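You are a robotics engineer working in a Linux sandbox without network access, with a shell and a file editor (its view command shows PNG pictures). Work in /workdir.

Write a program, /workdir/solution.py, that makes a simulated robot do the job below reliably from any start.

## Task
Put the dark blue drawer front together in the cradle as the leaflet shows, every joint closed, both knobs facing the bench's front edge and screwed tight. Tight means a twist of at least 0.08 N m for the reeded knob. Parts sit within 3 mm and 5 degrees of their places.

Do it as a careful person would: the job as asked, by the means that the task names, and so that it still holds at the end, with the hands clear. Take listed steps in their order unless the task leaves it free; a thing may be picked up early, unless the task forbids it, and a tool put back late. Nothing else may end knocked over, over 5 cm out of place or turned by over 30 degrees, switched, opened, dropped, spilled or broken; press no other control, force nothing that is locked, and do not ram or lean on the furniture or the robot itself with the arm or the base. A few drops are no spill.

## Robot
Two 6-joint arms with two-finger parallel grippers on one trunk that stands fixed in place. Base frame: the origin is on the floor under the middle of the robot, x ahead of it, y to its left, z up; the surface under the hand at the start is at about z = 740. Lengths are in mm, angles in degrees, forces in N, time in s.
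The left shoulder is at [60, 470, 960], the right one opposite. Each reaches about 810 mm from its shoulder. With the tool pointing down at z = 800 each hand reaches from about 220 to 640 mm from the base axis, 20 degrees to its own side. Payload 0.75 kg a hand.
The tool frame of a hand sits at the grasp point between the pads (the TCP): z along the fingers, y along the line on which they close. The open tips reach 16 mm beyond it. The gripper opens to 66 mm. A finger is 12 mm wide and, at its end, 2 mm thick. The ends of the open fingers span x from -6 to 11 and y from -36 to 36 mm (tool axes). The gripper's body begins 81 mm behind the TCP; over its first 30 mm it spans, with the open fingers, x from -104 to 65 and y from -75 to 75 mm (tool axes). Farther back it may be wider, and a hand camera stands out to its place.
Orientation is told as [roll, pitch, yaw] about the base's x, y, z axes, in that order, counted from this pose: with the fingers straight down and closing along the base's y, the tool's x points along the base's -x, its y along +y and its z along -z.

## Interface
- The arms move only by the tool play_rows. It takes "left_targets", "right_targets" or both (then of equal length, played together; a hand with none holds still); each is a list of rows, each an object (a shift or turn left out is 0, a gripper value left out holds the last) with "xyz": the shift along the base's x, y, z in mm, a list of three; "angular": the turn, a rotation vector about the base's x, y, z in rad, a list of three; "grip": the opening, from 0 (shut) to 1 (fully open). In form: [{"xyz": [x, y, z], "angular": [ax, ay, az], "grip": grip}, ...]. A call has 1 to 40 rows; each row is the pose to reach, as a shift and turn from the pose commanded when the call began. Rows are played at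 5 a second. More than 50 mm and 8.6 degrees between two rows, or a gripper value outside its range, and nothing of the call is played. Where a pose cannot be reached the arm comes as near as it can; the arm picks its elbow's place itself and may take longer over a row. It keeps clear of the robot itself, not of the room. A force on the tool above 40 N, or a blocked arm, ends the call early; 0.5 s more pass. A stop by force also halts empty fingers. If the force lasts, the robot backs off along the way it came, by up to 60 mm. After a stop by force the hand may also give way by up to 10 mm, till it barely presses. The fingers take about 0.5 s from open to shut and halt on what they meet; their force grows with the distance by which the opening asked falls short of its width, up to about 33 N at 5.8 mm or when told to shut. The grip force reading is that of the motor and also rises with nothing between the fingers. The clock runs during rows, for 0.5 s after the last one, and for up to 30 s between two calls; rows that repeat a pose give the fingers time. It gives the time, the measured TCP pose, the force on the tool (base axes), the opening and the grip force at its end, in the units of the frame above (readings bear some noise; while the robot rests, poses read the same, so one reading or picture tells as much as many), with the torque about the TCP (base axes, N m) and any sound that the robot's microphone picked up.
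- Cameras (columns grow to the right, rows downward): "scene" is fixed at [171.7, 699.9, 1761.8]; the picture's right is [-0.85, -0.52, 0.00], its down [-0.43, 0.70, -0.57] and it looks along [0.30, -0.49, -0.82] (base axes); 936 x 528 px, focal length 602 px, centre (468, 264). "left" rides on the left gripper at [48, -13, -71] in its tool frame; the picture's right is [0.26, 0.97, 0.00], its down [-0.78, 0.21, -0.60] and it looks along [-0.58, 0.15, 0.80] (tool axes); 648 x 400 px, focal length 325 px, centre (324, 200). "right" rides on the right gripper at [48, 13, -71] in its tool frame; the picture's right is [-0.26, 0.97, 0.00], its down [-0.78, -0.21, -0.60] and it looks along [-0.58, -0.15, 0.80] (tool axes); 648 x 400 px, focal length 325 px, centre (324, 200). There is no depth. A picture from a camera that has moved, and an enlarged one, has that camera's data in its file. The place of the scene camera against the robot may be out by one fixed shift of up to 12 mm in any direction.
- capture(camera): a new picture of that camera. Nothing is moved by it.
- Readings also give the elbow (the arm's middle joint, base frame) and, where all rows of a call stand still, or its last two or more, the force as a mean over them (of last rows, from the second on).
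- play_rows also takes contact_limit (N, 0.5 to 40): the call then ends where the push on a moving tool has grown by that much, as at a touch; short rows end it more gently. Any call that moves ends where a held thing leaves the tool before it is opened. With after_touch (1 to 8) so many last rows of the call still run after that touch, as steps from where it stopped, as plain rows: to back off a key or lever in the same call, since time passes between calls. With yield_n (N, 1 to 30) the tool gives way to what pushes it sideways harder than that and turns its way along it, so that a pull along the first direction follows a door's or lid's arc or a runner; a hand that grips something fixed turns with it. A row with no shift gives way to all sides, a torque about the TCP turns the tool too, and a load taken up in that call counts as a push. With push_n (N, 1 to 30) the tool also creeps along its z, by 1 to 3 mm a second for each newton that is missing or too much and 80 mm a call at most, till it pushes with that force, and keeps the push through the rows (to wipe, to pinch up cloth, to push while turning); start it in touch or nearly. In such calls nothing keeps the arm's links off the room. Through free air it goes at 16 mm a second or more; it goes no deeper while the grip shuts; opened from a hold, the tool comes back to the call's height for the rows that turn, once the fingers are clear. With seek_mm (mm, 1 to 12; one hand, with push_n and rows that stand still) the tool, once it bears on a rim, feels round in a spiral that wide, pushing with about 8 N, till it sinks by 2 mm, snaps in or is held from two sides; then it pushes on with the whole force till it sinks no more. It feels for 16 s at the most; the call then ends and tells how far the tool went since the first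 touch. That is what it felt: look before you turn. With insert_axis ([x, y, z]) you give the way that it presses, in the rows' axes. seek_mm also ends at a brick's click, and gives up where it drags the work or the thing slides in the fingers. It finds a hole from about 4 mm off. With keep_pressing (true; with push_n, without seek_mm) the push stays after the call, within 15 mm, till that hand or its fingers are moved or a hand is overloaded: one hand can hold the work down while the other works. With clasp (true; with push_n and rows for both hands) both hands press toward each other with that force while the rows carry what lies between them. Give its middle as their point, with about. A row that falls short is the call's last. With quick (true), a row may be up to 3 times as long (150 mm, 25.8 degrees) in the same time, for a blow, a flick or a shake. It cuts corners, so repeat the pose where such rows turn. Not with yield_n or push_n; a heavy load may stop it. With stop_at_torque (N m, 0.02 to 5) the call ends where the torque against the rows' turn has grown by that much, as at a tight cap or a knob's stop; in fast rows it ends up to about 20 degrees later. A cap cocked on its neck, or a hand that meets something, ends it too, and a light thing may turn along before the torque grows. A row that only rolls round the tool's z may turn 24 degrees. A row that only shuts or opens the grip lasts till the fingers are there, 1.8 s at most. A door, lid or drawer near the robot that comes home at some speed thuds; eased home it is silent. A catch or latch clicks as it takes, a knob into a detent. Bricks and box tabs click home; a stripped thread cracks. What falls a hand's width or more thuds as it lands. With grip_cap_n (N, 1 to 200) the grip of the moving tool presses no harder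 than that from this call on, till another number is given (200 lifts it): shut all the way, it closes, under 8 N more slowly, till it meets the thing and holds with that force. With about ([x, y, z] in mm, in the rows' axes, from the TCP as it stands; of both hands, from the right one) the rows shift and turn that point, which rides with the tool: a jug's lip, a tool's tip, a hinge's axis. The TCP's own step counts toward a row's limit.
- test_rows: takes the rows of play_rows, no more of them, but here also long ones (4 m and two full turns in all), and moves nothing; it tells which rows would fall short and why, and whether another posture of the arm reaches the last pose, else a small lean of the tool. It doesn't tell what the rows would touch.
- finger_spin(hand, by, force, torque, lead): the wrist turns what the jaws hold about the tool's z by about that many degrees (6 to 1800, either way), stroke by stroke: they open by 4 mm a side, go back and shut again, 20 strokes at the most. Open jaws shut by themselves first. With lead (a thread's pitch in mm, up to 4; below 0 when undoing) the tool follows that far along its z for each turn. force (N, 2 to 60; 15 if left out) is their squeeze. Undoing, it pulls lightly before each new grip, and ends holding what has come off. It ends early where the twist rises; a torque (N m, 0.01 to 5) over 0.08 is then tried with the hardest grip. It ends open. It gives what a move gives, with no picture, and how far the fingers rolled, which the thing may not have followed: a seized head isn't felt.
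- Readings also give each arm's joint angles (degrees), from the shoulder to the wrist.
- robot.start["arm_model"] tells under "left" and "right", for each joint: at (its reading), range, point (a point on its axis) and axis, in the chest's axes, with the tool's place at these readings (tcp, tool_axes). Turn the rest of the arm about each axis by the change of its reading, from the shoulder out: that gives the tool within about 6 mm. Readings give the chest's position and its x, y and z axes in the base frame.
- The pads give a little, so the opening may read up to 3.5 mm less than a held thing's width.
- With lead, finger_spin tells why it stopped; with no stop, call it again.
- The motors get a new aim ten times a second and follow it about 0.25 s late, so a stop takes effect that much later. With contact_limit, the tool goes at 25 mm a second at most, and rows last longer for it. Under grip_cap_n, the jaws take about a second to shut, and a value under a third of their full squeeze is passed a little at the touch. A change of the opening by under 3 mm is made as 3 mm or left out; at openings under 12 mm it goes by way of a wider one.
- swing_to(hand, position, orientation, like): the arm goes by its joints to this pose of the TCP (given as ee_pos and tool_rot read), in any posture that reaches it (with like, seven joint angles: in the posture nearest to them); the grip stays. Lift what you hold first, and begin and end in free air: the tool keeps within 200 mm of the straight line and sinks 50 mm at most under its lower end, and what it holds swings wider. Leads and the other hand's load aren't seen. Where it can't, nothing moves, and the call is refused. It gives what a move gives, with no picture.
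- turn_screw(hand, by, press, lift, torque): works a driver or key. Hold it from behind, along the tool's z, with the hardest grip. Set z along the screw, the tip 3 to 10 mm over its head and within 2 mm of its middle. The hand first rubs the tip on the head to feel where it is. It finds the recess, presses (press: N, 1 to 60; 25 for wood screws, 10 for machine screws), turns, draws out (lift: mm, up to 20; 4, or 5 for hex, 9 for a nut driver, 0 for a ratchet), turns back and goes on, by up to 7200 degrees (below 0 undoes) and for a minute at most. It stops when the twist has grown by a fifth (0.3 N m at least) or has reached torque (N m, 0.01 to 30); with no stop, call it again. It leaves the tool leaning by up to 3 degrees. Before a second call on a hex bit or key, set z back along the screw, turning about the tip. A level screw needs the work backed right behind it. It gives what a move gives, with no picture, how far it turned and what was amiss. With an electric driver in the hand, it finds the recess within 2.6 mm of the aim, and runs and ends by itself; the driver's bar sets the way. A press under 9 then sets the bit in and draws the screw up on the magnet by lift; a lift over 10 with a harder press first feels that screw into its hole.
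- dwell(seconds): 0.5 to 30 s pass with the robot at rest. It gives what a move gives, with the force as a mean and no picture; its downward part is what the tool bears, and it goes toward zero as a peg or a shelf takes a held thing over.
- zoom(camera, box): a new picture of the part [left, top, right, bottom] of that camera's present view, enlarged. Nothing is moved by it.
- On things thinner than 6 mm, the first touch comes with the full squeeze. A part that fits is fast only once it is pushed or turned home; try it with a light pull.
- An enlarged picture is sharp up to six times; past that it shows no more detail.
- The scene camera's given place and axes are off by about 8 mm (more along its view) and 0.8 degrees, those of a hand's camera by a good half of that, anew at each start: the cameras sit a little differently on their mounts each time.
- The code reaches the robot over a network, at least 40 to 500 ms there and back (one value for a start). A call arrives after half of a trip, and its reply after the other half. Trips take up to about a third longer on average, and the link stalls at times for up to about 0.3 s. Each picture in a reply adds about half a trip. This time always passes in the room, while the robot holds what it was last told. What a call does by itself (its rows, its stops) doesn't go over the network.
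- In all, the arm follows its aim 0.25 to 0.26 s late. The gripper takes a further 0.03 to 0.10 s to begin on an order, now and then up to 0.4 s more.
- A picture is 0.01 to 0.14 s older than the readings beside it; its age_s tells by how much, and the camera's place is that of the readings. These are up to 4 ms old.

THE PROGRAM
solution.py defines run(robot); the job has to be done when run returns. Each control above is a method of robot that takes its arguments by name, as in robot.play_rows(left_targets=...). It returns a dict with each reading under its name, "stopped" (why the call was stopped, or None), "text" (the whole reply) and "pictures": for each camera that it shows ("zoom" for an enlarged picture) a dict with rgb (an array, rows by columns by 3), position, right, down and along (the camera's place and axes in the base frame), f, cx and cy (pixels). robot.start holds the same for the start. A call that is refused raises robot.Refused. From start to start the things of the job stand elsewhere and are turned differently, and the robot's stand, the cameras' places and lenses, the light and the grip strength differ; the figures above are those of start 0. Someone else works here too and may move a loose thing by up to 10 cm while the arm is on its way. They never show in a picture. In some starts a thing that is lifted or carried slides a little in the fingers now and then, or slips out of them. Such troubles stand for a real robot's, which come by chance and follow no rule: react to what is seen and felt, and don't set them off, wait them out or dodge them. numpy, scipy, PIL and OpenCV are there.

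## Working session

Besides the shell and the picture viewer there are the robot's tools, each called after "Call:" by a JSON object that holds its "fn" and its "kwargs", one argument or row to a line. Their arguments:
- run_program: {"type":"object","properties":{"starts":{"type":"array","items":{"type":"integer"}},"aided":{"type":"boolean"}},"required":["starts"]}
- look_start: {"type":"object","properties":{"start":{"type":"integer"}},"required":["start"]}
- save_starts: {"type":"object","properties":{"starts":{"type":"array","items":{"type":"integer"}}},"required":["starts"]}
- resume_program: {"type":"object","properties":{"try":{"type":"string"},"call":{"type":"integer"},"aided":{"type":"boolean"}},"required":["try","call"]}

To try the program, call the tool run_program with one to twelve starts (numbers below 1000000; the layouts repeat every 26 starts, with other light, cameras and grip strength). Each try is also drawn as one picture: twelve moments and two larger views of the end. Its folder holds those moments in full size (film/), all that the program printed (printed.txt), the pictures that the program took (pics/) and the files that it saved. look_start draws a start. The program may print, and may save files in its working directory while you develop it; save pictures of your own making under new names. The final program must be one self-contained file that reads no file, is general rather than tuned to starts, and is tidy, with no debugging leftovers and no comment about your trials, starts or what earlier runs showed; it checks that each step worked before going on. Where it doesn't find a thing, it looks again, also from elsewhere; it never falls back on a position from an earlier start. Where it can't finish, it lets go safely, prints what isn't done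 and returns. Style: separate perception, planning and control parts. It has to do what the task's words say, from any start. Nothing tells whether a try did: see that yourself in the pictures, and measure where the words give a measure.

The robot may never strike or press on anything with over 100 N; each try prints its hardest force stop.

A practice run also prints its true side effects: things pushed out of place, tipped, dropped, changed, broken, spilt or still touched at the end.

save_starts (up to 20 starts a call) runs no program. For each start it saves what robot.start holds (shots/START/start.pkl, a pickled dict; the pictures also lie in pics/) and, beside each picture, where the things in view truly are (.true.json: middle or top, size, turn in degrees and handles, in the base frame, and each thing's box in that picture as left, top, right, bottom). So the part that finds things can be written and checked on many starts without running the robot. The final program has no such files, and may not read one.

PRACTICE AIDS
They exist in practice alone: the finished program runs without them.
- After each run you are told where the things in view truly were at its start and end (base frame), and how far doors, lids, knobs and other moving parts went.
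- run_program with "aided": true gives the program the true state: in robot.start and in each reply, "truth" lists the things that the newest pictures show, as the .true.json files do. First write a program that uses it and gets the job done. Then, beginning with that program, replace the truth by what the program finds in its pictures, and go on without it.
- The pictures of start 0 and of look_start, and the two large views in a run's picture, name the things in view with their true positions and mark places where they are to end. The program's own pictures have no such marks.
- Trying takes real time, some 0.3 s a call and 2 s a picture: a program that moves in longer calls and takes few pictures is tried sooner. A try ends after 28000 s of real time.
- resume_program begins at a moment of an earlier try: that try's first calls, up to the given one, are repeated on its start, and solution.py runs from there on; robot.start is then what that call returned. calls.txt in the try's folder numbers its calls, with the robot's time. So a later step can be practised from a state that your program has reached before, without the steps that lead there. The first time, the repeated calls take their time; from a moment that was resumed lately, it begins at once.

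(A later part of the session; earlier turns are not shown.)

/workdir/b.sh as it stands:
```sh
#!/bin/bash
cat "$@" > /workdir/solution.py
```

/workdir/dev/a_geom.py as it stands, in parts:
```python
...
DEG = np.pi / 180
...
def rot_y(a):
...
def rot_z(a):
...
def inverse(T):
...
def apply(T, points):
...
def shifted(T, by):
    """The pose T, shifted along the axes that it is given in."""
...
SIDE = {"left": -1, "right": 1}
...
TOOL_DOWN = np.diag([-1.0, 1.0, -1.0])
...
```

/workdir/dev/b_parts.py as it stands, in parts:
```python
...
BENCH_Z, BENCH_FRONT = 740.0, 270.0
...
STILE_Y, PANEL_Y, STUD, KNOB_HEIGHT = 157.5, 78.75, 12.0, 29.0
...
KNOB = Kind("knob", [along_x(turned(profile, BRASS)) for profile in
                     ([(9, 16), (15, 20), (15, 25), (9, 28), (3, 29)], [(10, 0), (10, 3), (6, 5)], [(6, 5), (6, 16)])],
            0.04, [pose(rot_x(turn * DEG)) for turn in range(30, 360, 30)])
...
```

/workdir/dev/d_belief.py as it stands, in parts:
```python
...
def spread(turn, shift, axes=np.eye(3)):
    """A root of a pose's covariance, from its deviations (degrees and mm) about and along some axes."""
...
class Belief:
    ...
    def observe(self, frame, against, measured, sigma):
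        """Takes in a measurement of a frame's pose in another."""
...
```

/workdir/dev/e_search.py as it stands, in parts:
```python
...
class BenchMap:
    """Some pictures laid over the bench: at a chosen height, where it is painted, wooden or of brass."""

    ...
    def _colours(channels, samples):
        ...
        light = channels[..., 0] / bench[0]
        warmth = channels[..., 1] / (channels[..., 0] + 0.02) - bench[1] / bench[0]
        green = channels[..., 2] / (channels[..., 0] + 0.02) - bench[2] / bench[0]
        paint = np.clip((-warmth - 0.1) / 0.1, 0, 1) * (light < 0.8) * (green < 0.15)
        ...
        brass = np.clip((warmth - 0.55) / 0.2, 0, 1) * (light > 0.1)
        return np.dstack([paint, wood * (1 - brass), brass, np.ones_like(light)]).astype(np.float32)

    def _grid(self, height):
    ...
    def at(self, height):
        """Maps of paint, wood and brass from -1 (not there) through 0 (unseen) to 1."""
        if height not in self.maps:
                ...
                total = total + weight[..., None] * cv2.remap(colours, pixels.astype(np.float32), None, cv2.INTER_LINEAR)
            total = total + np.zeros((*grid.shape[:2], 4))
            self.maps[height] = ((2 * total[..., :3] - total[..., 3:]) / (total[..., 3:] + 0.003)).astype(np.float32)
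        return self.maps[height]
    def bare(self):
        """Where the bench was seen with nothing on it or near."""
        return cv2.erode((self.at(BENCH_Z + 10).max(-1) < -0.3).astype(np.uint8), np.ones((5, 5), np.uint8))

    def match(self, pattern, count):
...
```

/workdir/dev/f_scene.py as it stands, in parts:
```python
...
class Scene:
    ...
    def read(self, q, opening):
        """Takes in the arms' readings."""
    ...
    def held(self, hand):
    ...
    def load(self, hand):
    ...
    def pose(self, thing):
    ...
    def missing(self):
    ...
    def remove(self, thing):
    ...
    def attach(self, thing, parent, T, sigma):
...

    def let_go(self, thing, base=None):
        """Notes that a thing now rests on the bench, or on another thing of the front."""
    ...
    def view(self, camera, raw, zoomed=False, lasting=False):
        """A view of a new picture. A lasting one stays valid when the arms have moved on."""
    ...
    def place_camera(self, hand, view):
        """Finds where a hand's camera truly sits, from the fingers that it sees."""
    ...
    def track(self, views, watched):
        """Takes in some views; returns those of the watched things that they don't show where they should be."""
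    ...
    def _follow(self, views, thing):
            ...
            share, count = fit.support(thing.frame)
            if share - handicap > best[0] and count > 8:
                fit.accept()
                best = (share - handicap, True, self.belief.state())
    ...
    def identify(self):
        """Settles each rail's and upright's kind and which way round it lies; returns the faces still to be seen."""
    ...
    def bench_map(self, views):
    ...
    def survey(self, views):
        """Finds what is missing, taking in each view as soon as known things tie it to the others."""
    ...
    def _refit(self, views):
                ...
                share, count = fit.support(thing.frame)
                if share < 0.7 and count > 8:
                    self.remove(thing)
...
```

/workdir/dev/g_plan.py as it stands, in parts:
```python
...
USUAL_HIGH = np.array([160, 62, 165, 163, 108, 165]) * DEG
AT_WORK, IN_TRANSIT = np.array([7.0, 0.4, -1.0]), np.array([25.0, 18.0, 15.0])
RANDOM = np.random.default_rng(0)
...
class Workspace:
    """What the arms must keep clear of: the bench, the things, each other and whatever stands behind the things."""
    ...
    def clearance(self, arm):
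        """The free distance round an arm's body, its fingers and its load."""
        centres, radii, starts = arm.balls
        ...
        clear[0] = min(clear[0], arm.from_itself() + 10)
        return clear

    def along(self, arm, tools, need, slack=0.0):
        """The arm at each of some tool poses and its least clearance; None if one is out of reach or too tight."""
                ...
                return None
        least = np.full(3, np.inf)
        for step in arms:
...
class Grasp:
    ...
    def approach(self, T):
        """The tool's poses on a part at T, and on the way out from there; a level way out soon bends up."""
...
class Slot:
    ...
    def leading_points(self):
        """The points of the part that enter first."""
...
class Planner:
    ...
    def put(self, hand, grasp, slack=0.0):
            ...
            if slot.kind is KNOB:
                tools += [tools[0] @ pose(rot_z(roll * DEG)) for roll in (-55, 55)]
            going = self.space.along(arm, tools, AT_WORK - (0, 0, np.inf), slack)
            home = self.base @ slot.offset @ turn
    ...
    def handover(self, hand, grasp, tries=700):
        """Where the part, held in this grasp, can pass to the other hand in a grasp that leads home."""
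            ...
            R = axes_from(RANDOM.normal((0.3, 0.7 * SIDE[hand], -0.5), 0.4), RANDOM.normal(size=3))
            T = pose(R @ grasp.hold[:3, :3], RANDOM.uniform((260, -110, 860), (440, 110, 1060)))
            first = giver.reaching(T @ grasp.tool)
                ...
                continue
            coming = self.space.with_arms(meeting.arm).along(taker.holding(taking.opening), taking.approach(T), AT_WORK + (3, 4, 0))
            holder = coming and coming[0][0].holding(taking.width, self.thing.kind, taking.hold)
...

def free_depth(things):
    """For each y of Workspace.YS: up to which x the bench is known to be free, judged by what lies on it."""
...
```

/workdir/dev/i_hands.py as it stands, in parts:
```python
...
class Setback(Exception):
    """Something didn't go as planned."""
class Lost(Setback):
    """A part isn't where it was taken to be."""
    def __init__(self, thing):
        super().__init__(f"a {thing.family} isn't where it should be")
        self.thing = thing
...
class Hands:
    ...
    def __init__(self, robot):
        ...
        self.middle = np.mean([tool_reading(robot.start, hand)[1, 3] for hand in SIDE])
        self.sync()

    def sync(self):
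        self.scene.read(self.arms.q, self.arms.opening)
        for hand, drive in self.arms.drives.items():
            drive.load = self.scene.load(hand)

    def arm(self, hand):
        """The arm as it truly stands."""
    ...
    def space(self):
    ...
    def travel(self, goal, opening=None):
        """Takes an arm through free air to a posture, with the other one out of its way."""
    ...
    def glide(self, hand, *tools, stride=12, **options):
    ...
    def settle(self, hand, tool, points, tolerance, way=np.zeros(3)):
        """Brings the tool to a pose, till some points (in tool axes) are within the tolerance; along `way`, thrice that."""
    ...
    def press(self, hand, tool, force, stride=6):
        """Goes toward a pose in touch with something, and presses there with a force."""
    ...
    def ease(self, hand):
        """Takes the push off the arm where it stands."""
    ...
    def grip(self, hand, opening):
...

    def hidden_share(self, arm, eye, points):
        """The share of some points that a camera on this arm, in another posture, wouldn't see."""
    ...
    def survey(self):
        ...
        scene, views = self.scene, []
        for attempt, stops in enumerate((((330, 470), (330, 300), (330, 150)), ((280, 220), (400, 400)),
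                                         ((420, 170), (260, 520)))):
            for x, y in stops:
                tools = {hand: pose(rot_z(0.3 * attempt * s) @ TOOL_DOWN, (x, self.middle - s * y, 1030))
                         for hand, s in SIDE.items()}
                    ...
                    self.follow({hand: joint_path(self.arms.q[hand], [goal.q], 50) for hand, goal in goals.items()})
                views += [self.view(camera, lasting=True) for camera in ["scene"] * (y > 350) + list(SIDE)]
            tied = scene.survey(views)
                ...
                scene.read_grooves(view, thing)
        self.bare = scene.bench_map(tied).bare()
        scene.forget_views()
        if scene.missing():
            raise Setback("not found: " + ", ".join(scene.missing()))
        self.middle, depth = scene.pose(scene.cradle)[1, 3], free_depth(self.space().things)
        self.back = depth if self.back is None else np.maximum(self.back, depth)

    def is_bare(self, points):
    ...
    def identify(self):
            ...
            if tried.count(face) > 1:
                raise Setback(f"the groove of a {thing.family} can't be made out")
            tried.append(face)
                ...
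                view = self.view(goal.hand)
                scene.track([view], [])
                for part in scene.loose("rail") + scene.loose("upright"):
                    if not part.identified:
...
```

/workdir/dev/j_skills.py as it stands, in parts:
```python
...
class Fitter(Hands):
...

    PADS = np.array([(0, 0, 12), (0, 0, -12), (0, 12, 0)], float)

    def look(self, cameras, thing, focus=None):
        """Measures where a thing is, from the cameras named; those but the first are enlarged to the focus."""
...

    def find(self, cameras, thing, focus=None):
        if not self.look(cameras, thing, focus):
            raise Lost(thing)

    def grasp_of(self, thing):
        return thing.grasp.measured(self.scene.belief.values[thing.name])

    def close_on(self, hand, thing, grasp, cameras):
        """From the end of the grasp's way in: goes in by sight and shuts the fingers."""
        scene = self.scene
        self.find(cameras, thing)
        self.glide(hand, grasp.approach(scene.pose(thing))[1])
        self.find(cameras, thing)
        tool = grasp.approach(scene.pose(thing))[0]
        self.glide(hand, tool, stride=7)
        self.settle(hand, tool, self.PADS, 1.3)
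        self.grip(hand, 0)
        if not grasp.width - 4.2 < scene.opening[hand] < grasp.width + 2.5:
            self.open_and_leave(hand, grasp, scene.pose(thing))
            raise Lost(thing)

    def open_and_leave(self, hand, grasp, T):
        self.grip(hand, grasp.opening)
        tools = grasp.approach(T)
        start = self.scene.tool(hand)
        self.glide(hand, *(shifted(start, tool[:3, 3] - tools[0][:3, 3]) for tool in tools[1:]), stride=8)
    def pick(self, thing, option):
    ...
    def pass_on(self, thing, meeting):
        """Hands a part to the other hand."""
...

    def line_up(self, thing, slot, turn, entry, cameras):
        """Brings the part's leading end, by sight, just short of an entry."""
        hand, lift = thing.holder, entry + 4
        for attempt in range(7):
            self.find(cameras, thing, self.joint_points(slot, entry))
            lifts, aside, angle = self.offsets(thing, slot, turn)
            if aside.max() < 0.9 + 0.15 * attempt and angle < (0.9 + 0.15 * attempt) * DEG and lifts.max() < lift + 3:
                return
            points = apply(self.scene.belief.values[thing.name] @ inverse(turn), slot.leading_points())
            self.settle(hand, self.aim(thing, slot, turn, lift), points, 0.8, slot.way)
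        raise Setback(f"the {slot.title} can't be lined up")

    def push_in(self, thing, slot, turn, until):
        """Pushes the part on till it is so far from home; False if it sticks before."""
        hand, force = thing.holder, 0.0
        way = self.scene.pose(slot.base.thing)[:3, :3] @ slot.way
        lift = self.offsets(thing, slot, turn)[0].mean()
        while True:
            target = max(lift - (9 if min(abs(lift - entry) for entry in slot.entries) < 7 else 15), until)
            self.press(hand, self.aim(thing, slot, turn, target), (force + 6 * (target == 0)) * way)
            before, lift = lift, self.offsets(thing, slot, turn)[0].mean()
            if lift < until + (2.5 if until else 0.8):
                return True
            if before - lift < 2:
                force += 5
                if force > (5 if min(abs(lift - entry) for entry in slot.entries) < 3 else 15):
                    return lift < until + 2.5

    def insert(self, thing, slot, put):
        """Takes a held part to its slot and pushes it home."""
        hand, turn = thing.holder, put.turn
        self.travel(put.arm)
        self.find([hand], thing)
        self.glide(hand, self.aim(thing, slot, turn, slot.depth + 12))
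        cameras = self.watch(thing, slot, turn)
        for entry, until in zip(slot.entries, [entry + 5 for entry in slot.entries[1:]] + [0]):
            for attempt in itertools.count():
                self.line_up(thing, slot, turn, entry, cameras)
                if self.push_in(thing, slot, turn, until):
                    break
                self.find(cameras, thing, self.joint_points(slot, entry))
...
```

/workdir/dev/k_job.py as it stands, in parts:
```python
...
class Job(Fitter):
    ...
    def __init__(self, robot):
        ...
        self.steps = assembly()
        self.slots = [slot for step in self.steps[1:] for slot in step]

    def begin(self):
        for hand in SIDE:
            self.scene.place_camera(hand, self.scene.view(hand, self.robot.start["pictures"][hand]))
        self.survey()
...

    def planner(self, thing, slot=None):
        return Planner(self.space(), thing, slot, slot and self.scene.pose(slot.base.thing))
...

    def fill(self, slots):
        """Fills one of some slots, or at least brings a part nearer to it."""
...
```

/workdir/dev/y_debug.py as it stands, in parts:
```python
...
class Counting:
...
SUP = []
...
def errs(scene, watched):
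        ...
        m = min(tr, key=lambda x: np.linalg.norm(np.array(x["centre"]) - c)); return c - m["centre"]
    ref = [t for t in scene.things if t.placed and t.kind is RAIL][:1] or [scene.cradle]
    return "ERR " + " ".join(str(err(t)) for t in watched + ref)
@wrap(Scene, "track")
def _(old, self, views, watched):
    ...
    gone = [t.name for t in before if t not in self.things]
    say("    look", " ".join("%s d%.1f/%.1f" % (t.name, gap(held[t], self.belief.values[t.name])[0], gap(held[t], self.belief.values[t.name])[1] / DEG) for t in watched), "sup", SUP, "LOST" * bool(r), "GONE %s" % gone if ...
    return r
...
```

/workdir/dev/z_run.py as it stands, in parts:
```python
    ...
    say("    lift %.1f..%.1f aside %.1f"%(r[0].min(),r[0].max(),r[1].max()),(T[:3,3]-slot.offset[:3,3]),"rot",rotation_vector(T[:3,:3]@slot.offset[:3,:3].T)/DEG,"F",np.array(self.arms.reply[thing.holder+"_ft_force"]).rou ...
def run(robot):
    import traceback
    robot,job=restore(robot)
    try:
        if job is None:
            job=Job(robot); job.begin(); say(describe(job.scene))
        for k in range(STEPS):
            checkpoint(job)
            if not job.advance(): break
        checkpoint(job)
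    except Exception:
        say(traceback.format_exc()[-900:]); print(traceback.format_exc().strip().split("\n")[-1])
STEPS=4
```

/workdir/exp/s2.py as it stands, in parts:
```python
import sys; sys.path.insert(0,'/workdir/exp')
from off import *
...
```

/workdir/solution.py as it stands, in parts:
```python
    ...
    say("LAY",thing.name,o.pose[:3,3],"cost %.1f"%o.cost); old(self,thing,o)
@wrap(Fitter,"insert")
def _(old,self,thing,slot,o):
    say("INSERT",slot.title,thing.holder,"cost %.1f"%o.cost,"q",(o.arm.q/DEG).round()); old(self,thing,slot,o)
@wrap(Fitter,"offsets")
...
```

View /tmp/a.png

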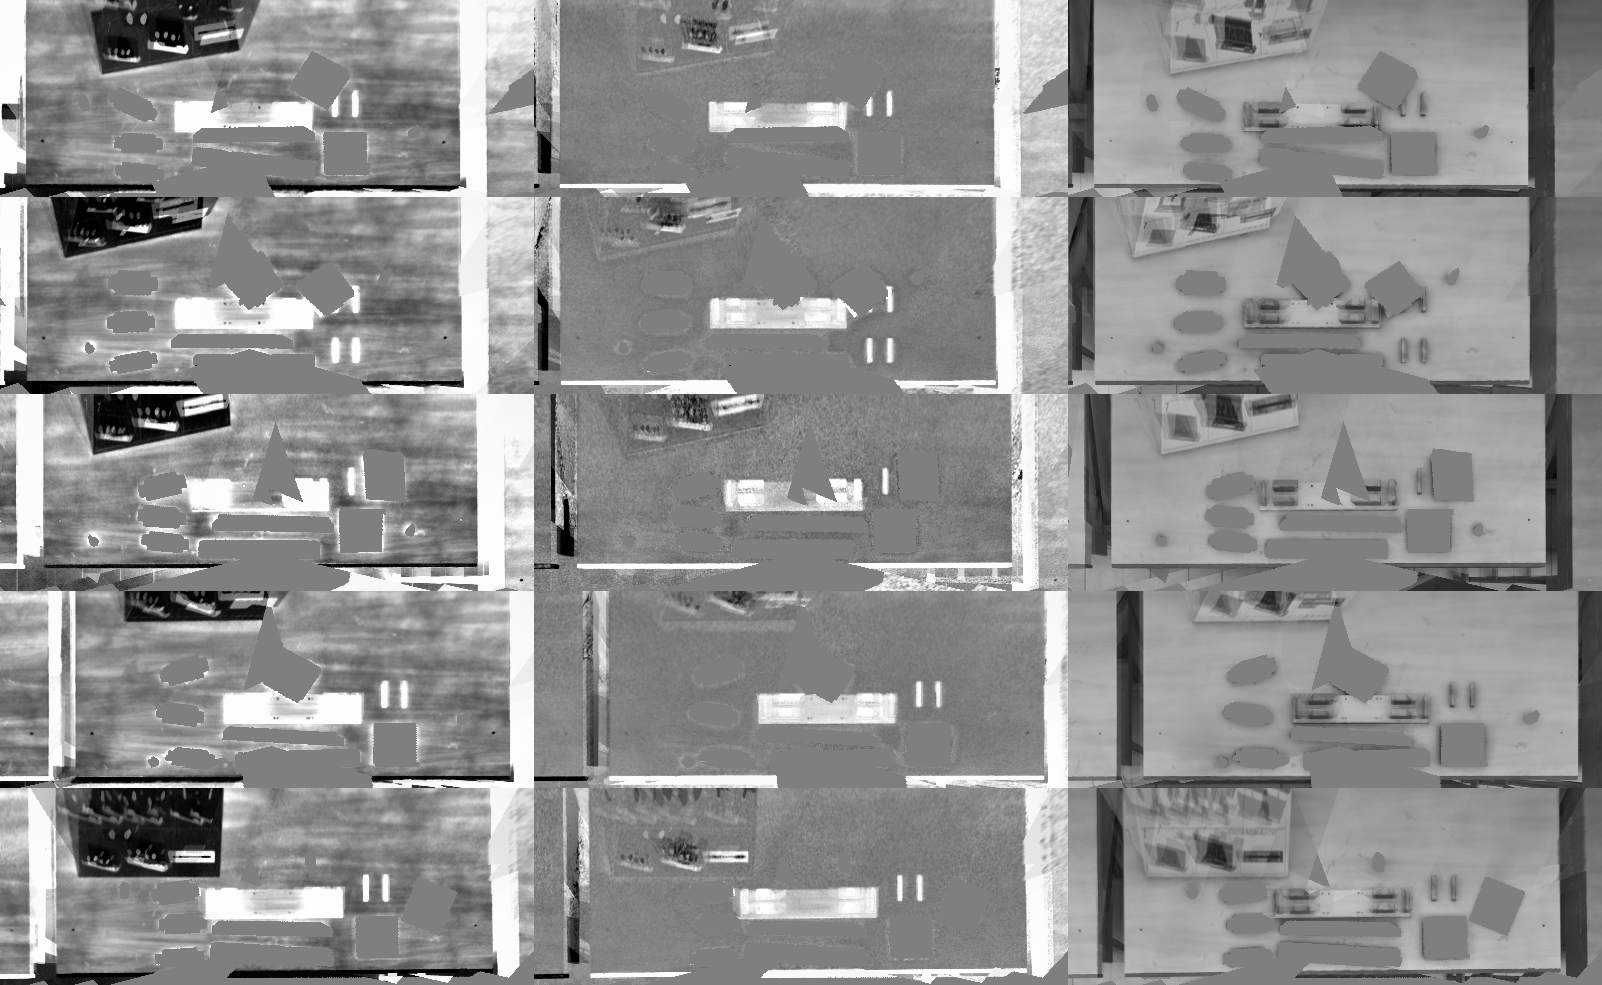

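```bash
cd /workdir; cat > exp/ed.py <<'E'
def sub(f,a,b,n=1):
    f='/workdir/dev/'+f; s=open(f).read(); assert a in s,(f,a); open(f,'w').write(s.replace(a,b,n))
def between(f,a,b,new):
    """replace from the start of a up to (not including) b; b None: to the end"""
    f='/workdir/dev/'+f; s=open(f).read(); i=s.index(a); j=len(s) if b is None else s.index(b,i+1); open(f,'w').write(s[:i]+new+s[j:])
E
python3 - <<'E'
import sys; sys.path.insert(0,'/workdir/exp')
from ed import *
# leaflet
sub('e_search.py','where it is painted, wooden or of brass."""','where it shows paint, wood, brass or paper."""')
sub('e_search.py','''        return np.dstack([paint, wood * (1 - brass), brass, np.ones_like(light)]).astype(np.float32)''',
'''        paper = np.clip((-warmth - 0.05) / 0.03, 0, 1)
        return np.dstack([paint, wood * (1 - brass), brass, paper, np.ones_like(light)]).astype(np.float32)''')
sub('e_search.py','bench[1] / bench[0]','bench[1] / (bench[0] + 0.02)')
sub('e_search.py','bench[2] / bench[0]','bench[2] / (bench[0] + 0.02)')
sub('e_search.py','Maps of paint, wood and brass from','Maps of the four colours from')
sub('e_search.py','''            total = total + np.zeros((*grid.shape[:2], 4))
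            self.maps[height] = ((2 * total[..., :3] - total[..., 3:]) / (total[..., 3:] + 0.003)).astype(np.float32)''',
'''            total = total + np.zeros((*grid.shape[:2], 5))
            self.maps[height] = ((2 * total[..., :4] - total[..., 4:]) / (total[..., 4:] + 0.003)).astype(np.float32)''')
sub('e_search.py','''        return cv2.erode((self.at(BENCH_Z + 10).max(-1) < -0.3).astype(np.uint8), np.ones((5, 5), np.uint8))
''','''        return cv2.erode((self.at(BENCH_Z + 10)[..., :3].max(-1) < -0.3).astype(np.uint8), np.ones((5, 5), np.uint8))

    def leaflet(self, middle):
        """The points of the bench that the leaflet covers or hides."""
        grid = self._grid(BENCH_Z)
        paper = (self.at(BENCH_Z)[..., 3] > 0.2) & (np.abs(grid[..., 1] - middle) < 720) & (grid[..., 0] > 400)
        paper = cv2.morphologyEx(paper.astype(np.uint8), cv2.MORPH_OPEN, np.ones((7, 7), np.uint8))
        return grid[paper > 0]
''')
between('g_plan.py','def free_depth',None,'''def free_depth(things, leaflet):
    """For each y of Workspace.YS: up to which x the bench is free, judged by the leaflet and by what lies before it."""
    def aside(points, margin):
        return np.maximum(np.abs(Workspace.YS[:, None] - points[:, 1]) - margin, 0)

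    points = np.vstack([apply(T, thing.kind.probes) for thing, T in things.items()])
    used = np.maximum((points[:, 0] + 15 - 0.5 * aside(points, 60)).max(1), np.median(points[:, 0]) + 60)
    if len(leaflet) < 200:
        return used
    return np.clip((leaflet[:, 0] - 15 + 0.8 * aside(leaflet, 40)).min(1), used, 800)
''')
# load above the bench
sub('g_plan.py','AT_WORK, IN_TRANSIT = np.array([7.0, 0.4, -1.0]), np.array([25.0, 18.0, 15.0])','AT_WORK, IN_TRANSIT = np.array([7.0, 0.4, -1.0, 0.0]), np.array([25.0, 18.0, 15.0, 55.0])')
sub('g_plan.py','''        """The free distance round an arm's body, its fingers and its load."""''','''        """The free distance round an arm's body, its fingers and its load, and how far over the bench the load is."""''')
sub('g_plan.py','''        return clear

    def along''','''        return np.r_[clear, x[starts[2]:].mean() - BENCH_FRONT if arm.kind else np.inf]

    def along''')
sub('g_plan.py','least = np.full(3, np.inf)','least = np.full(4, np.inf)')
sub('g_plan.py','AT_WORK - (0, 0, np.inf)','AT_WORK - (0, 0, np.inf, 0)')
sub('g_plan.py','AT_WORK + (3, 4, 0)','AT_WORK + (3, 4, 0, 0)')
sub('g_plan.py','RANDOM.uniform((260, -110, 860), (440, 110, 1060))','RANDOM.uniform((335, -110, 860), (470, 110, 1060))')
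sub('g_plan.py','for roll in (-55, 55)]','for roll in (-90, -45, 45, 90)]')
# survey
sub('i_hands.py','''((330, 470), (330, 300), (330, 150)), ((280, 220), (400, 400)),
                                         ((420, 170), (260, 520)))):''','''((330, 470), (330, 300), (330, 150)), ((280, 220), (400, 400)),
                                         ((420, 170), (280, 520)))):''')
sub('i_hands.py','pose(rot_z(0.3 * attempt * s) @ TOOL_DOWN, (x','pose(rot_z(0.3 * attempt * s) @ rot_y(12 * DEG) @ TOOL_DOWN, (x')
sub('i_hands.py','''for camera in ["scene"] * (y > 350) + list(SIDE)]''','''for camera in ["scene"] * (y != 300) + list(SIDE)]''')
sub('i_hands.py','''        self.bare = scene.bench_map(tied).bare()
''','''        bench = scene.bench_map(tied)
        self.bare = bench.bare()
''')
sub('i_hands.py','''        self.middle, depth = scene.pose(scene.cradle)[1, 3], free_depth(self.space().things)
        self.back = depth if self.back is None else np.maximum(self.back, depth)
''','''        if self.back is None:
            self.middle = scene.pose(scene.cradle)[1, 3]
            self.back = free_depth(self.space().things, bench.leaflet(self.middle))
''')
sub('i_hands.py','''                scene.track([view], [])
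''','''                self.expect([view], thing)
''')
sub('i_hands.py','''    def hidden_share(''','''    def expect(self, views, thing):
        """Takes in some views, which must show a thing about where it is taken to be."""
        if self.scene.track(views, [thing]):
            raise Lost(thing)

    def hidden_share(''')
sub('i_hands.py','''        self.sync()
        if stopped:
''','''        self.sync()
        for hand in paths:
            thing = self.scene.held(hand)
            if thing and self.scene.opening[hand] < max(thing.grasp.width - 5, 1.2):
                raise Lost(thing)
        if stopped:
''')
sub('i_hands.py','''f"a {thing.family} isn't where it should be"''','''f"the {thing.family} isn't where it should be"''')
sub('i_hands.py','the groove of a {thing.family}','the groove of the {thing.family}')
sub('f_scene.py','''            if share - handicap > best[0] and count > 8:
''','''            if count <= 8:
                share = 0.86 * bool(thing.holder or thing.placed)
            if share - handicap > best[0]:
''')
sub('f_scene.py','''                if share < 0.7 and count > 8:''','''                if share < 0.7 and count > 8:''')
between('j_skills.py','    def look(','    def grasp_of','''    def find(self, cameras, thing, focus=None):
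        """Measures where a thing is, from the cameras named; those but the first are enlarged to the focus."""
        self.expect([self.view(camera, focus if k else None) for k, camera in enumerate(cameras)], thing)

''')
between('j_skills.py','    def close_on','    def open_and_leave','''    def close_on(self, hand, thing, grasp, cameras):
        """From the end of the grasp's way in: goes in by sight and shuts the fingers."""
        scene = self.scene
        self.find(cameras, thing)
        try:
            self.glide(hand, grasp.approach(scene.pose(thing))[1])
            self.find(cameras, thing)
            tool = grasp.approach(scene.pose(thing))[0]
            self.glide(hand, tool, stride=7)
            self.settle(hand, tool, self.PADS, 1.3)
            self.grip(hand, 0)
            if not grasp.width - 4.2 < scene.opening[hand] < grasp.width + 2.5:
                raise Lost(thing)
        except Setback:
            self.open_and_leave(hand, grasp, scene.pose(thing))
            raise

''')
between('j_skills.py','    def line_up',None,'''    def line_up(self, thing, slot, turn, entry, cameras):
        """Brings the part's leading end, by sight, just short of an entry."""
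        hand, lift = thing.holder, entry + 4
        for attempt in range(7):
            self.find(cameras, thing, self.joint_points(slot, entry))
            lifts, aside, angle = self.offsets(thing, slot, turn)
            if aside.max() < 0.9 + 0.2 * attempt and angle < (1.2 + 0.25 * attempt) * DEG and lifts.max() < lift + 4:
                return
            points = apply(self.scene.belief.values[thing.name] @ inverse(turn), slot.leading_points())
            self.settle(hand, self.aim(thing, slot, turn, lift), points, 0.8, slot.way)
        raise Setback(f"the {slot.title} can't be lined up")

    def push_in(self, thing, slot, turn, until, nudge):
        """Pushes the part on, shifted by the nudge, till it is so far from home; False if it sticks before."""
        hand, force = thing.holder, 0.0
        way = self.scene.pose(slot.base.thing)[:3, :3] @ slot.way
        lift = self.offsets(thing, slot, turn)[0].mean()
        while lift > until + 2.5:
            at_entry = min(abs(lift - entry) for entry in slot.entries)
            target = max(lift - (9 if at_entry < 7 else 16), until)
            self.press(hand, shifted(self.aim(thing, slot, turn, target), nudge * (at_entry < 7)),
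                       (force + 3 * (target == 0)) * way)
            before, lift = lift, self.offsets(thing, slot, turn)[0].mean()
            if before - lift < 2 and lift > until + 2.5:
                force += 5
                if force > (5 if min(abs(lift - entry) for entry in slot.entries) < 3 else 15):
                    return False
        return True

    def bring_up(self, thing, slot, put):
        """Takes a held part to just before its slot; returns the cameras that see the joint."""
        self.travel(put.arm)
        self.find([thing.holder], thing)
        self.glide(thing.holder, self.aim(thing, slot, put.turn, slot.depth + 12))
        return self.watch(thing, slot, put.turn)

    def draw_back(self, thing, slot, turn, lift):
        """Draws a held part straight back till it is so far from home."""
        way = self.scene.pose(slot.base.thing)[:3, :3] @ slot.way * (self.offsets(thing, slot, turn)[0].min() - lift)
        self.glide(thing.holder, shifted(self.scene.tool(thing.holder), way), stride=8)

    def insert(self, thing, slot, put):
        """Takes a held part to its slot and pushes it home."""
        hand, turn = thing.holder, put.turn
        cameras = self.bring_up(thing, slot, put)
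        try:
            for entry, until in zip(slot.entries, [entry + 5 for entry in slot.entries[1:]] + [0]):
                for nudge in self.NUDGES:
                    self.line_up(thing, slot, turn, entry, cameras)
                    if self.push_in(thing, slot, turn, until, nudge):
                        break
                    self.draw_back(thing, slot, turn, entry + 5)
                else:
                    raise Setback(f"the {slot.title} won't go in")
        except Setback:
            if self.grips(hand):
                self.draw_back(thing, slot, turn, slot.depth + 25)
            raise
        self.ease(hand)
        grasp, T = self.grasp_of(thing), self.scene.pose(thing)
        self.scene.seat(thing, slot.base.thing, slot.offset)
        slot.thing = thing
        self.open_and_leave(hand, grasp, T)
        self.check_home(slot, cameras)

    def check_home(self, slot, cameras):
        self.find(cameras, slot.thing)
        lifts, aside, angle = self.offsets(slot.thing, slot, np.eye(4))
        if lifts.max() > 2 or aside.max() > 3 or angle > 4 * DEG:
            raise Setback(f"the {slot.title} isn't home")
        self.scene.belief.observe(slot.thing.frame, slot.base.thing.frame, slot.offset, spread(0.3, 0.5))

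    def screw_on(self, thing, slot, put):
        """Takes a held knob to its stud and turns it tight."""
        hand, turn = thing.holder, put.turn
        cameras = self.bring_up(thing, slot, put)
        self.line_up(thing, slot, turn, STUD, cameras)
        raise NotImplementedError("knob")
''')
sub('j_skills.py','''    PADS = np.array([(0, 0, 12), (0, 0, -12), (0, 12, 0)], float)
''','''    PADS = np.array([(0, 0, 12), (0, 0, -12), (0, 12, 0)], float)
    NUDGES = np.array([(0, 0, 0), (0, 0, 0), (2, 0, 0), (-2, 0, 0), (0, 2, 0), (0, -2, 0)], float)
''')
sub('i_hands.py','''            thing = self.scene.held(hand)
            if thing and self.scene.opening[hand] < max(thing.grasp.width - 5, 1.2):
                raise Lost(thing)
''','''            if self.scene.held(hand) and not self.grips(hand):
                raise Lost(self.scene.held(hand))
''')
sub('i_hands.py','''    # Moves
''','''    def grips(self, hand):
        """Whether the fingers' opening bears out that the hand holds something."""
        thing = self.scene.held(hand)
        return bool(thing) and self.scene.opening[hand] > max(thing.grasp.width - 5, 1.2)

    # Moves
''')
between('f_scene.py','    def let_go','    # Views','''    def let_go(self, thing):
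        """Notes that a thing now rests on the bench."""
        thing.holder = thing.grasp = None
        self.attach(thing, None, self.pose(thing), spread(1, 1.2))

    def seat(self, thing, base, offset):
        """Notes that a thing now sits in its joint on another, though perhaps not quite home."""
        thing.holder, thing.grasp, thing.placed = None, None, True
        self.attach(thing, base.frame, offset, spread(0.6, (0.5, 0.7, 2.5)))

''')
between('k_job.py','    def begin','    def planner','''    def take_stock(self):
        """Makes sure that every thing's place is known, and which way round it lies."""
        while self.scene.missing() or self.scene.identify():
            if self.scene.missing():
                self.survey()
            self.identify()
        self.steps[0][0].thing = self.scene.cradle

''')
sub('k_job.py','''for slot in step]

''','''for slot in step]
        for hand in SIDE:
            self.scene.place_camera(hand, self.scene.view(hand, robot.start["pictures"][hand]))

''')
between('k_job.py','    def fill(',None,'''    def deliver(self, thing, slots):
        """Puts a held part into one of some slots if need be by the other hand, or else lays it down."""
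        slots = [slot for slot in slots if slot.kind is thing.kind]
        for _ in range(2):
            planners = [self.planner(thing, slot) for slot in slots]
            for planner in planners:
                put = planner.put(thing.holder, self.grasp_of(thing), 4 * DEG)
                if put:
                    return (self.screw_on if thing.kind is KNOB else self.insert)(thing, planner.slot, put)
            meeting = next(filter(None, (planner.handover(thing.holder, self.grasp_of(thing)) for planner in planners)), None)
            if not meeting:
                break
            self.pass_on(thing, meeting)
        self.move_aside(thing, *slots[:1])

    def open_slots(self):
        """The empty slots of the first step that isn't done."""
        return next(filter(None, ([slot for slot in step if not slot.thing] for step in self.steps[1:])), [])

    def advance(self):
        """Does the next piece of work."""
        slots = self.open_slots()
        for hand in SIDE:
            if self.scene.held(hand):
                return self.deliver(self.scene.held(hand), slots)
        self.take_stock()
        self.make_room(slots)
        choice = self.choose(slots)
        self.pick(choice.thing, choice)
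        self.deliver(choice.thing, [choice.slot])

    def recover(self, trouble):
        """Forgets what has turned out to be wrong."""
        print(f"Setback: {trouble}")
        if isinstance(trouble, Lost) and trouble.thing in self.scene.things:
            thing, hand = trouble.thing, trouble.thing.holder
            if hand and self.grips(hand):
                return
            if not thing.placed:
                self.scene.remove(thing)
                self.sync()
''')
open('/workdir/dev/z_run.py','w').write('''def run(robot):
    import traceback
    robot,job=restore(robot)
    try:
        job=job or Job(robot); setbacks=0
        while job.open_slots() and setbacks<3:
            if job.scene.things: checkpoint(job)
            try: job.advance()
            except (Setback, robot.Refused) as trouble:
                setbacks+=1; say("SETBACK",trouble,[f.name for f in traceback.extract_tb(trouble.__traceback__) if f.name not in ("<lambda>","_")][1:]); job.recover(trouble)
        checkpoint(job)
    except Exception:
        say(traceback.format_exc()[-900:]); print(traceback.format_exc().strip().split("\\n")[-1]); checkpoint(job)
''')
E
grep -n "def gd" -A3 dev/y_debug.py dev/z_run.py | head; git -C /workdir status 2>&1 | head -1
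```

```text
bash: line 392: git: command not found
```

```bash
cd /workdir; sed -n '/^def gd/,/^def run/p' runs/011_start3/solution.py | head -n -1 >> dev/y_debug.py
python3 - <<'E'
import sys; sys.path.insert(0,'/workdir/exp')
from ed import *
sub('y_debug.py','''@wrap(Fitter,"insert")
def _(old,self,thing,slot,o):''','''@wrap(Fitter,"bring_up")
def _(old,self,thing,slot,o):''')
sub('y_debug.py','''(o.arm.q/DEG).round()); old(self,thing,slot,o)''','''(o.arm.q/DEG).round()); return old(self,thing,slot,o)''')
sub('y_debug.py','''    ref = [t for t in scene.things if t.placed and t.kind is RAIL][:1] or [scene.cradle]
    return "ERR " + " ".join(str(err(t)) for t in watched + ref)''','''    ref = [t for t in scene.things if t.placed and t.kind is RAIL][:1]
    return "ERR " + " ".join(str(err(t) - (err(ref[0]) if ref and t is not ref[0] else 0)) for t in watched)''')
sub('y_debug.py','"sup", SUP,','" ".join(SUP),')
E
cat > lg.sh <<'E'
#!/bin/bash
# lg.sh dir [pattern]: the log without tracebacks
grep -v '^ \|^$\|^<' /workdir/runs/$1/log.txt | grep -v checkpoint | cut -c1-${W:-170}
E
cat > br.sh <<'E'
#!/bin/bash
# br.sh NNN: brief logs of a batch
for d in /workdir/runs/$1_start*; do echo "== $(basename $d)"; grep -v '^ \|^$\|^<' $d/log.txt | grep 'SETBACK\|PICK\|PASS\|LAY\|INSERT\|!\|GONE\|survey\|SCREW' | sed -E 's/ at\[.*\] cost/ c/; s/ q \[[^]]*\]//; s/(survey tied . of .).*(\[[^]]*\] [0-9]+s)/\1 \2/' | cut -c1-${W:-200}; done
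E
chmod +x lg.sh br.sh; ./b.sh dev/[a-z]_*.py; python3 -c "import runpy; runpy.run_path('solution.py')"; python3 exp/s1.py runs/011_start8/survey0010.pkl | cut -c1-300
```

```text
7 7 5.1s pa/pa[-2  2  1] up/st[-3  3  1] up/st[-3  3  0] up/mu[-2  3  0] kn/kn[-2  3  0] kn/kn[-1  1  1] ra/ra[-2  2  0] ra/ra[-2  1  0] pa/pa[-2  2 -1] cradle [470.7 -58. ] 0.1 []
[('panel 8', '1.00/112'), ('upright 10', '0.97/74'), ('upright 17', '0.97/60'), ('upright 24', '0.98/116'), ('knob 29', '0.97/30'), ('knob 32', '0.96/27'), ('rail 34', '1.00/215'), ('rail 37', '1.00/46'), ('panel 40', '0.98/51'), ('cradle 42', '0.95/473')]
```

Call:
{"fn": "run_program", "kwargs": {
  "starts": [3,5,7,8],
  "aided": true
}}

```text
start 3: the program ran to its end; ended at 1149 s after 704 calls; force stops 0; side effects: front knob1 is still touched; picture: runs/012_start3/film.png
truly, at the start (base frame, mm): frame rail middle [417.0, 59.0, 762.0], turned -89.0 degrees; frame rail middle [340.0, 62.0, 750.0], turned -96.0 degrees; frame stile middle [311.0, 400.0, 750.0], turned -5.0 degrees; frame muntin middle [395.0, 405.0, 750.0], turned -2.0 degrees; frame stile middle [507.0, 419.0, 750.0], turned -24.0 degrees; infill panel middle [365.0, -213.0, 764.0], turned -90.0 degrees; infill panel middle [581.0, -137.0, 758.0], turned -123.0 degrees; reeded knob middle [509.0, 564.0, 754.0], turned -40.0 degrees; reeded knob middle [431.0, -416.0, 754.0], turned 140.0 degrees; leaflet middle [732.0, 324.0, 873.0], turned -80.0 degrees
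truly, at the end (base frame, mm): frame rail middle [472.0, 90.0, 774.0], turned -90.0 degrees; frame rail middle [472.0, 90.0, 920.0], turned -90.0 degrees; frame stile middle [472.0, 247.0, 847.0], turned -90.0 degrees; frame muntin middle [472.0, 90.0, 847.0], turned 90.0 degrees; frame stile middle [472.0, -68.0, 847.0], turned 90.0 degrees; infill panel middle [465.0, 12.0, 846.0], turned -90.0 degrees; infill panel middle [466.0, 169.0, 846.0], turned -90.0 degrees; reeded knob middle [431.0, 168.0, 848.0], turned -86.0 degrees; reeded knob middle [412.0, -306.0, 754.0], turned 133.0 degrees; leaflet middle [732.0, 324.0, 873.0], turned -80.0 degrees
Setback: the groove of the upright can't be made out
Setback: the knob isn't where it should be
Setback: the knob isn't where it should be

start 5: the program ran to its end; ended at 535 s after 345 calls; force stops 0; side effects: front knob1 is still touched; picture: runs/012_start5/film.png
truly, at the start (base frame, mm): frame rail middle [387.0, 127.0, 762.0], turned -90.0 degrees; frame rail middle [327.0, 61.0, 750.0], turned -90.0 degrees; frame stile middle [330.0, 422.0, 750.0], turned 10.0 degrees; frame muntin middle [447.0, 431.0, 750.0], turned 1.0 degrees; frame stile middle [562.0, 423.0, 750.0], turned -2.0 degrees; infill panel middle [565.0, 64.0, 757.0], turned 128.0 degrees; infill panel middle [542.0, -154.0, 763.0], turned -147.0 degrees; reeded knob middle [372.0, 553.0, 754.0], turned 70.0 degrees; reeded knob middle [579.0, -326.0, 754.0], turned 107.0 degrees; leaflet middle [779.0, 445.0, 873.0], turned -77.0 degrees
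truly, at the end (base frame, mm): frame rail middle [471.0, 91.0, 774.0], turned -90.0 degrees; frame rail middle [471.0, 91.0, 920.0], turned -90.0 degrees; frame stile middle [471.0, 249.0, 847.0], turned -90.0 degrees; frame muntin middle [471.0, 91.0, 847.0], turned -90.0 degrees; frame stile middle [471.0, -67.0, 847.0], turned 90.0 degrees; infill panel middle [465.0, 170.0, 846.0], turned 90.0 degrees; infill panel middle [466.0, 12.0, 846.0], turned -90.0 degrees; reeded knob middle [436.0, 170.0, 845.0], turned 92.0 degrees; reeded knob middle [579.0, -326.0, 754.0], turned 107.0 degrees; leaflet middle [779.0, 445.0, 873.0], turned -77.0 degrees
Setback: the knob isn't where it should be
NotImplementedError: knob

start 7: the program ran to its end; ended at 580 s after 316 calls; force stops 0; side effects: front knob1 is still touched; picture: runs/012_start7/film.png
truly, at the start (base frame, mm): frame rail middle [435.0, 2.0, 762.0], turned -91.0 degrees; frame rail middle [366.0, 43.0, 750.0], turned -91.0 degrees; frame stile middle [388.0, 325.0, 750.0], turned -6.0 degrees; frame muntin middle [461.0, 335.0, 750.0], turned -4.0 degrees; frame stile middle [552.0, 333.0, 750.0], turned 13.0 degrees; infill panel middle [415.0, -263.0, 764.0], turned -90.0 degrees; infill panel middle [577.0, -331.0, 759.0], turned -177.0 degrees; reeded knob middle [393.0, 538.0, 754.0], turned 125.0 degrees; reeded knob middle [420.0, -408.0, 754.0], turned 89.0 degrees
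truly, at the end (base frame, mm): frame rail middle [521.0, 40.0, 774.0], turned -90.0 degrees; frame rail middle [521.0, 40.0, 920.0], turned -90.0 degrees; frame muntin middle [521.0, 40.0, 847.0], turned -90.0 degrees; frame stile middle [521.0, 198.0, 847.0], turned -90.0 degrees; infill panel middle [515.0, -39.0, 846.0], turned -90.0 degrees; infill panel middle [515.0, 118.0, 846.0], turned -90.0 degrees; reeded knob middle [487.0, 118.0, 844.0], turned 90.0 degrees; reeded knob middle [420.0, -408.0, 754.0], turned 89.0 degrees; leaflet middle [786.0, 353.0, 873.0], turned -78.0 degrees
Setback: the upright isn't where it should be
NotImplementedError: knob

start 8: the program ran to its end; ended at 342 s after 226 calls; force stops 0; side effects: none; picture: runs/012_start8/film.png
truly, at the start (base frame, mm): frame rail middle [388.0, -31.0, 762.0], turned -93.0 degrees; frame rail middle [325.0, -76.0, 750.0], turned -88.0 degrees; frame stile middle [330.0, 246.0, 750.0], turned -6.0 degrees; frame muntin middle [457.0, 278.0, 750.0], turned -8.0 degrees; frame stile middle [587.0, 265.0, 750.0], turned 14.0 degrees; infill panel middle [365.0, -363.0, 764.0], turned -90.0 degrees; infill panel middle [570.0, -53.0, 757.0], turned -121.0 degrees; reeded knob middle [318.0, 354.0, 754.0], turned -75.0 degrees; reeded knob middle [445.0, -565.0, 754.0], turned -58.0 degrees
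truly, at the end (base frame, mm): frame rail middle [472.0, -61.0, 774.0], turned -90.0 degrees; frame rail middle [325.0, -76.0, 750.0], turned -88.0 degrees; frame stile middle [472.0, -218.0, 847.0], turned 90.0 degrees; frame muntin middle [471.0, -61.0, 847.0], turned -90.0 degrees; frame stile middle [472.0, 97.0, 847.0], turned -90.0 degrees; infill panel middle [365.0, -363.0, 764.0], turned -90.0 degrees; infill panel middle [465.0, -140.0, 852.0], turned -180.0 degrees; reeded knob middle [318.0, 354.0, 754.0], turned -75.0 degrees; reeded knob middle [445.0, -565.0, 754.0], turned -58.0 degrees
Setback: the bottom rail isn't home
Setback: the upright isn't where it should be
Setback: the panel isn't where it should be
```

```bash
cd /workdir; ./br.sh 012
```

```text
== 012_start3
[11 11] survey tied 8 of 8 [] 5s
[29 57] SETBACK the groove of the upright can't be made out ['advance', 'take_stock', 'identify']
[36 78] PICK rail 39 left w20 c 0.3 bottom rail
[44 93] INSERT bottom rail left cost 0.2
[64 118] PICK upright 24 left w45 c 0.5 left stile
[74 136] INSERT left stile left cost 0.3
[92 161] PICK upright 43 left w45 c 2.0 right stile
[101 176] PASS upright 43 w20 c 0.4 [394.4  43.1 862.3]
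[118 206] INSERT right stile right cost 0.3
[138 239] PICK upright 41 left w45 c 0.2 muntin
[146 254] INSERT muntin left cost 0.1
[165 284] PICK panel 14 right w5 c 0.3 right panel
[174 301] INSERT right panel right cost 0.1
[208 351] PICK panel 17 right w5 c 3.1 left panel
[217 365] PASS panel 17 w8 c 0.4 [347.9 -35.  894.7]
[233 394] INSERT left panel left cost 0.2
[280 441] PICK rail 37 right w45 c 2.7 top rail
[290 459] PASS rail 37 w20 c 0.2 [368.3 -64.1 909.3]
[304 477] INSERT top rail left cost 0.1
[322 503] PICK knob 45 left w30 c 6.0 left knob
[330 519] LAY knob 45 [431.2 568.5 740. ] cost 5.0
[340 539] PICK knob 45 left w30 c 6.0 left knob
[348 550] INSERT left knob left cost 2.4
[356 578] SETBACK the knob isn't where it should be ['advance', 'deliver', 'screw_on', 'line_up', 'find', 'expect']
[357 580] LAY knob 45 [439.4 511.9 740. ] cost 5.0
[368 604] PICK knob 49 right w30 c 6.0 left knob
[376 620] LAY knob 49 [ 481.7 -390.5  740. ] cost 5.0
[386 635] PICK knob 49 right w30 c 6.0 left knob
[395 646] LAY knob 49 [ 500.6 -315.7  740. ] cost 5.0
[405 661] PICK knob 49 right w30 c 6.0 left knob
[414 676] LAY knob 49 [ 527.6 -452.2  740. ] cost 5.0
[424 696] PICK knob 49 right w30 c 6.0 left knob
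[432 707] LAY knob 49 [ 478.7 -387.5  740. ] cost 5.0
[442 726] PICK knob 49 right w30 c 6.0 left knob
[450 738] LAY knob 49 [ 447.4 -462.7  740. ] cost 5.0
[460 755] PICK knob 49 right w30 c 6.0 left knob
[470 770] LAY knob 49 [ 500.1 -339.   740. ] cost 5.0
[480 787] PICK knob 49 right w30 c 6.0 left knob
[488 797] LAY knob 49 [ 468.  -282.4  740. ] cost 5.0
[498 818] PICK knob 49 right w30 c 6.0 left knob
[511 835] LAY knob 49 [ 477.7 -469.6  740. ] cost 5.0
[521 851] PICK knob 49 right w30 c 6.0 left knob
[529 862] LAY knob 49 [ 506.3 -403.8  740. ] cost 5.0
[539 881] PICK knob 49 right w30 c 6.0 left knob
[547 890] LAY knob 49 [ 494.4 -396.   740. ] cost 5.0
[557 905] PICK knob 49 right w30 c 6.0 left knob
[566 921] LAY knob 49 [ 435.3 -370.4  740. ] cost 5.0
[576 937] PICK knob 49 right w30 c 6.0 left knob
[584 950] LAY knob 49 [ 429.7 -361.2  740. ] cost 5.0
[594 964] PICK knob 49 right w30 c 6.0 left knob
[603 974] LAY knob 49 [ 510.7 -421.8  740. ] cost 5.0
[613 995] PICK knob 49 right w30 c 6.0 left knob
[621 1009] LAY knob 49 [ 485.6 -359.9  740. ] cost 5.0
[631 1024] PICK knob 49 right w30 c 6.0 left knob
[639 1038] LAY knob 49 [ 458.9 -361.3  740. ] cost 5.0
[649 1058] PICK knob 49 right w30 c 6.0 left knob
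[658 1070] LAY knob 49 [ 507.4 -468.6  740. ] cost 5.0
[668 1085] PICK knob 49 right w30 c 6.0 left knob
[676 1096] LAY knob 49 [ 409.5 -315.3  740. ] cost 5.0
[686 1113] PICK knob 45 left w30 c 6.0 left knob
[696 1126] INSERT left knob left cost 2.3
[703 1147] SETBACK the knob isn't where it should be ['advance', 'deliver', 'screw_on', 'line_up', 'find', 'expect']
== 012_start5
[11 11] survey tied 8 of 8 [] 6s
[15 27] PICK panel 33 left w5 c 7.0 None
[25 41] LAY panel 33 [548.5 616.7 744. ] cost 0.7
[34 58] PICK rail 30 left w20 c 0.3 bottom rail
[42 70] INSERT bottom rail left cost 0.2
[62 93] PICK upright 20 left w45 c 0.5 left stile
[70 109] INSERT left stile left cost 0.1
[88 136] PICK upright 35 left w45 c 2.1 right stile
[98 158] PASS upright 35 w20 c 0.4 [438.9  -9.4 860.9]
[115 192] INSERT right stile right cost 0.3
[134 226] PICK upright 14 left w45 c 0.2 muntin
[142 242] INSERT muntin left cost 0.1
[164 272] PICK panel 33 left w5 c 0.1 left panel
[172 289] INSERT left panel left cost 0.1
[201 327] PICK panel 8 right w5 c 0.8 right panel
[210 338] INSERT right panel right cost 0.1
[252 387] PICK rail 27 right w45 c 2.6 top rail
[261 404] PASS rail 27 w20 c 0.3 [389.6 -54.6 926. ]
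[276 429] INSERT top rail left cost 0.1
[301 466] PICK knob 43 left w30 c 6.1 left knob
[309 481] LAY knob 43 [503.4 623.4 740. ] cost 5.0
[319 497] PICK knob 43 left w30 c 6.0 left knob
[327 506] INSERT left knob left cost 2.3
[334 523] SETBACK the knob isn't where it should be ['advance', 'deliver', 'screw_on', 'line_up', 'find', 'expect']
[335 525] INSERT left knob left cost 2.1
== 012_start7
[11 13] survey tied 7 of 8 [] 5s
[15 26] SETBACK the upright isn't where it should be ['advance', 'take_stock', 'identify', 'expect']
[30 52] survey tied 8 of 8 [] 1s
[34 62] PICK rail 24 left w20 c 1.7 bottom rail
[44 78] INSERT bottom rail left cost 0.7
[65 105] PICK upright 12 left w45 c 0.3 left stile
[73 120] INSERT left stile left cost 0.0
[93 151] PICK upright 43 left w45 c 2.1 right stile
[103 168] PASS upright 43 w20 c 0.4 [335.8 -34.9 867.2]
[118 199] INSERT right stile right cost 0.3
[136 229] PICK upright 31 left w45 c 0.4 muntin
[144 247] INSERT muntin left cost 0.1
[162 278] PICK panel 8 right w5 c 0.4 right panel
[170 296] INSERT right panel right cost 0.3
[204 352] PICK panel 27 right w5 c 2.2 left panel
[213 371] INSERT left panel right cost 1.5
[249 431] PICK rail 22 right w45 c 3.5 top rail
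[259 451] PASS rail 22 w20 c 1.6 [401.8  42.9 891. ]
[275 492] INSERT top rail left cost 0.8
[294 525] PICK knob 16 left w30 c 1.1 left knob
[303 542] INSERT left knob left cost 1.2
== 012_start8
[11 10] survey tied 8 of 8 [] 6s
[17 30] PICK panel 42 right w5 c 7.1 None
[26 42] LAY panel 42 [ 548.3 -516.6  744. ] cost 0.3
[35 55] PICK rail 39 right w20 c 0.4 bottom rail
[43 66] INSERT bottom rail right cost 0.2
[62 90] SETBACK the bottom rail isn't home ['advance', 'deliver', 'insert', 'check_home']
[63 91] PICK upright 24 left w45 c 0.4 left stile
[72 107] INSERT left stile left cost 0.1
[73 110]   ! play_rows stopped in row 10 (left hand): the held thing left the tool; the commanded pose is now the measured one | stopped in row 10 (left hand): the held thing left the tool; the comman
[73 110] SETBACK the upright isn't where it should be ['advance', 'deliver', 'insert', 'bring_up', 'travel', 'follow']
[87 131] survey tied 8 of 8 [] 1s
[89 136] PICK upright 58 left w45 c 0.2 left stile
[97 150] INSERT left stile left cost 0.1
[115 176] PICK upright 10 left w45 c 1.9 right stile
[125 188] PASS upright 10 w20 c 0.3 [369.7  87.8 881.4]
[141 218] INSERT right stile right cost 0.3
[159 238] PICK upright 17 left w45 c 1.2 muntin
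[167 253] INSERT muntin left cost 1.0
[186 278] PICK panel 42 right w5 c 0.1 right panel
[196 297] INSERT right panel right cost 0.1
[226 342] SETBACK the panel isn't where it should be ['advance', 'deliver', 'insert', 'push_in', 'press', 'follow']
```

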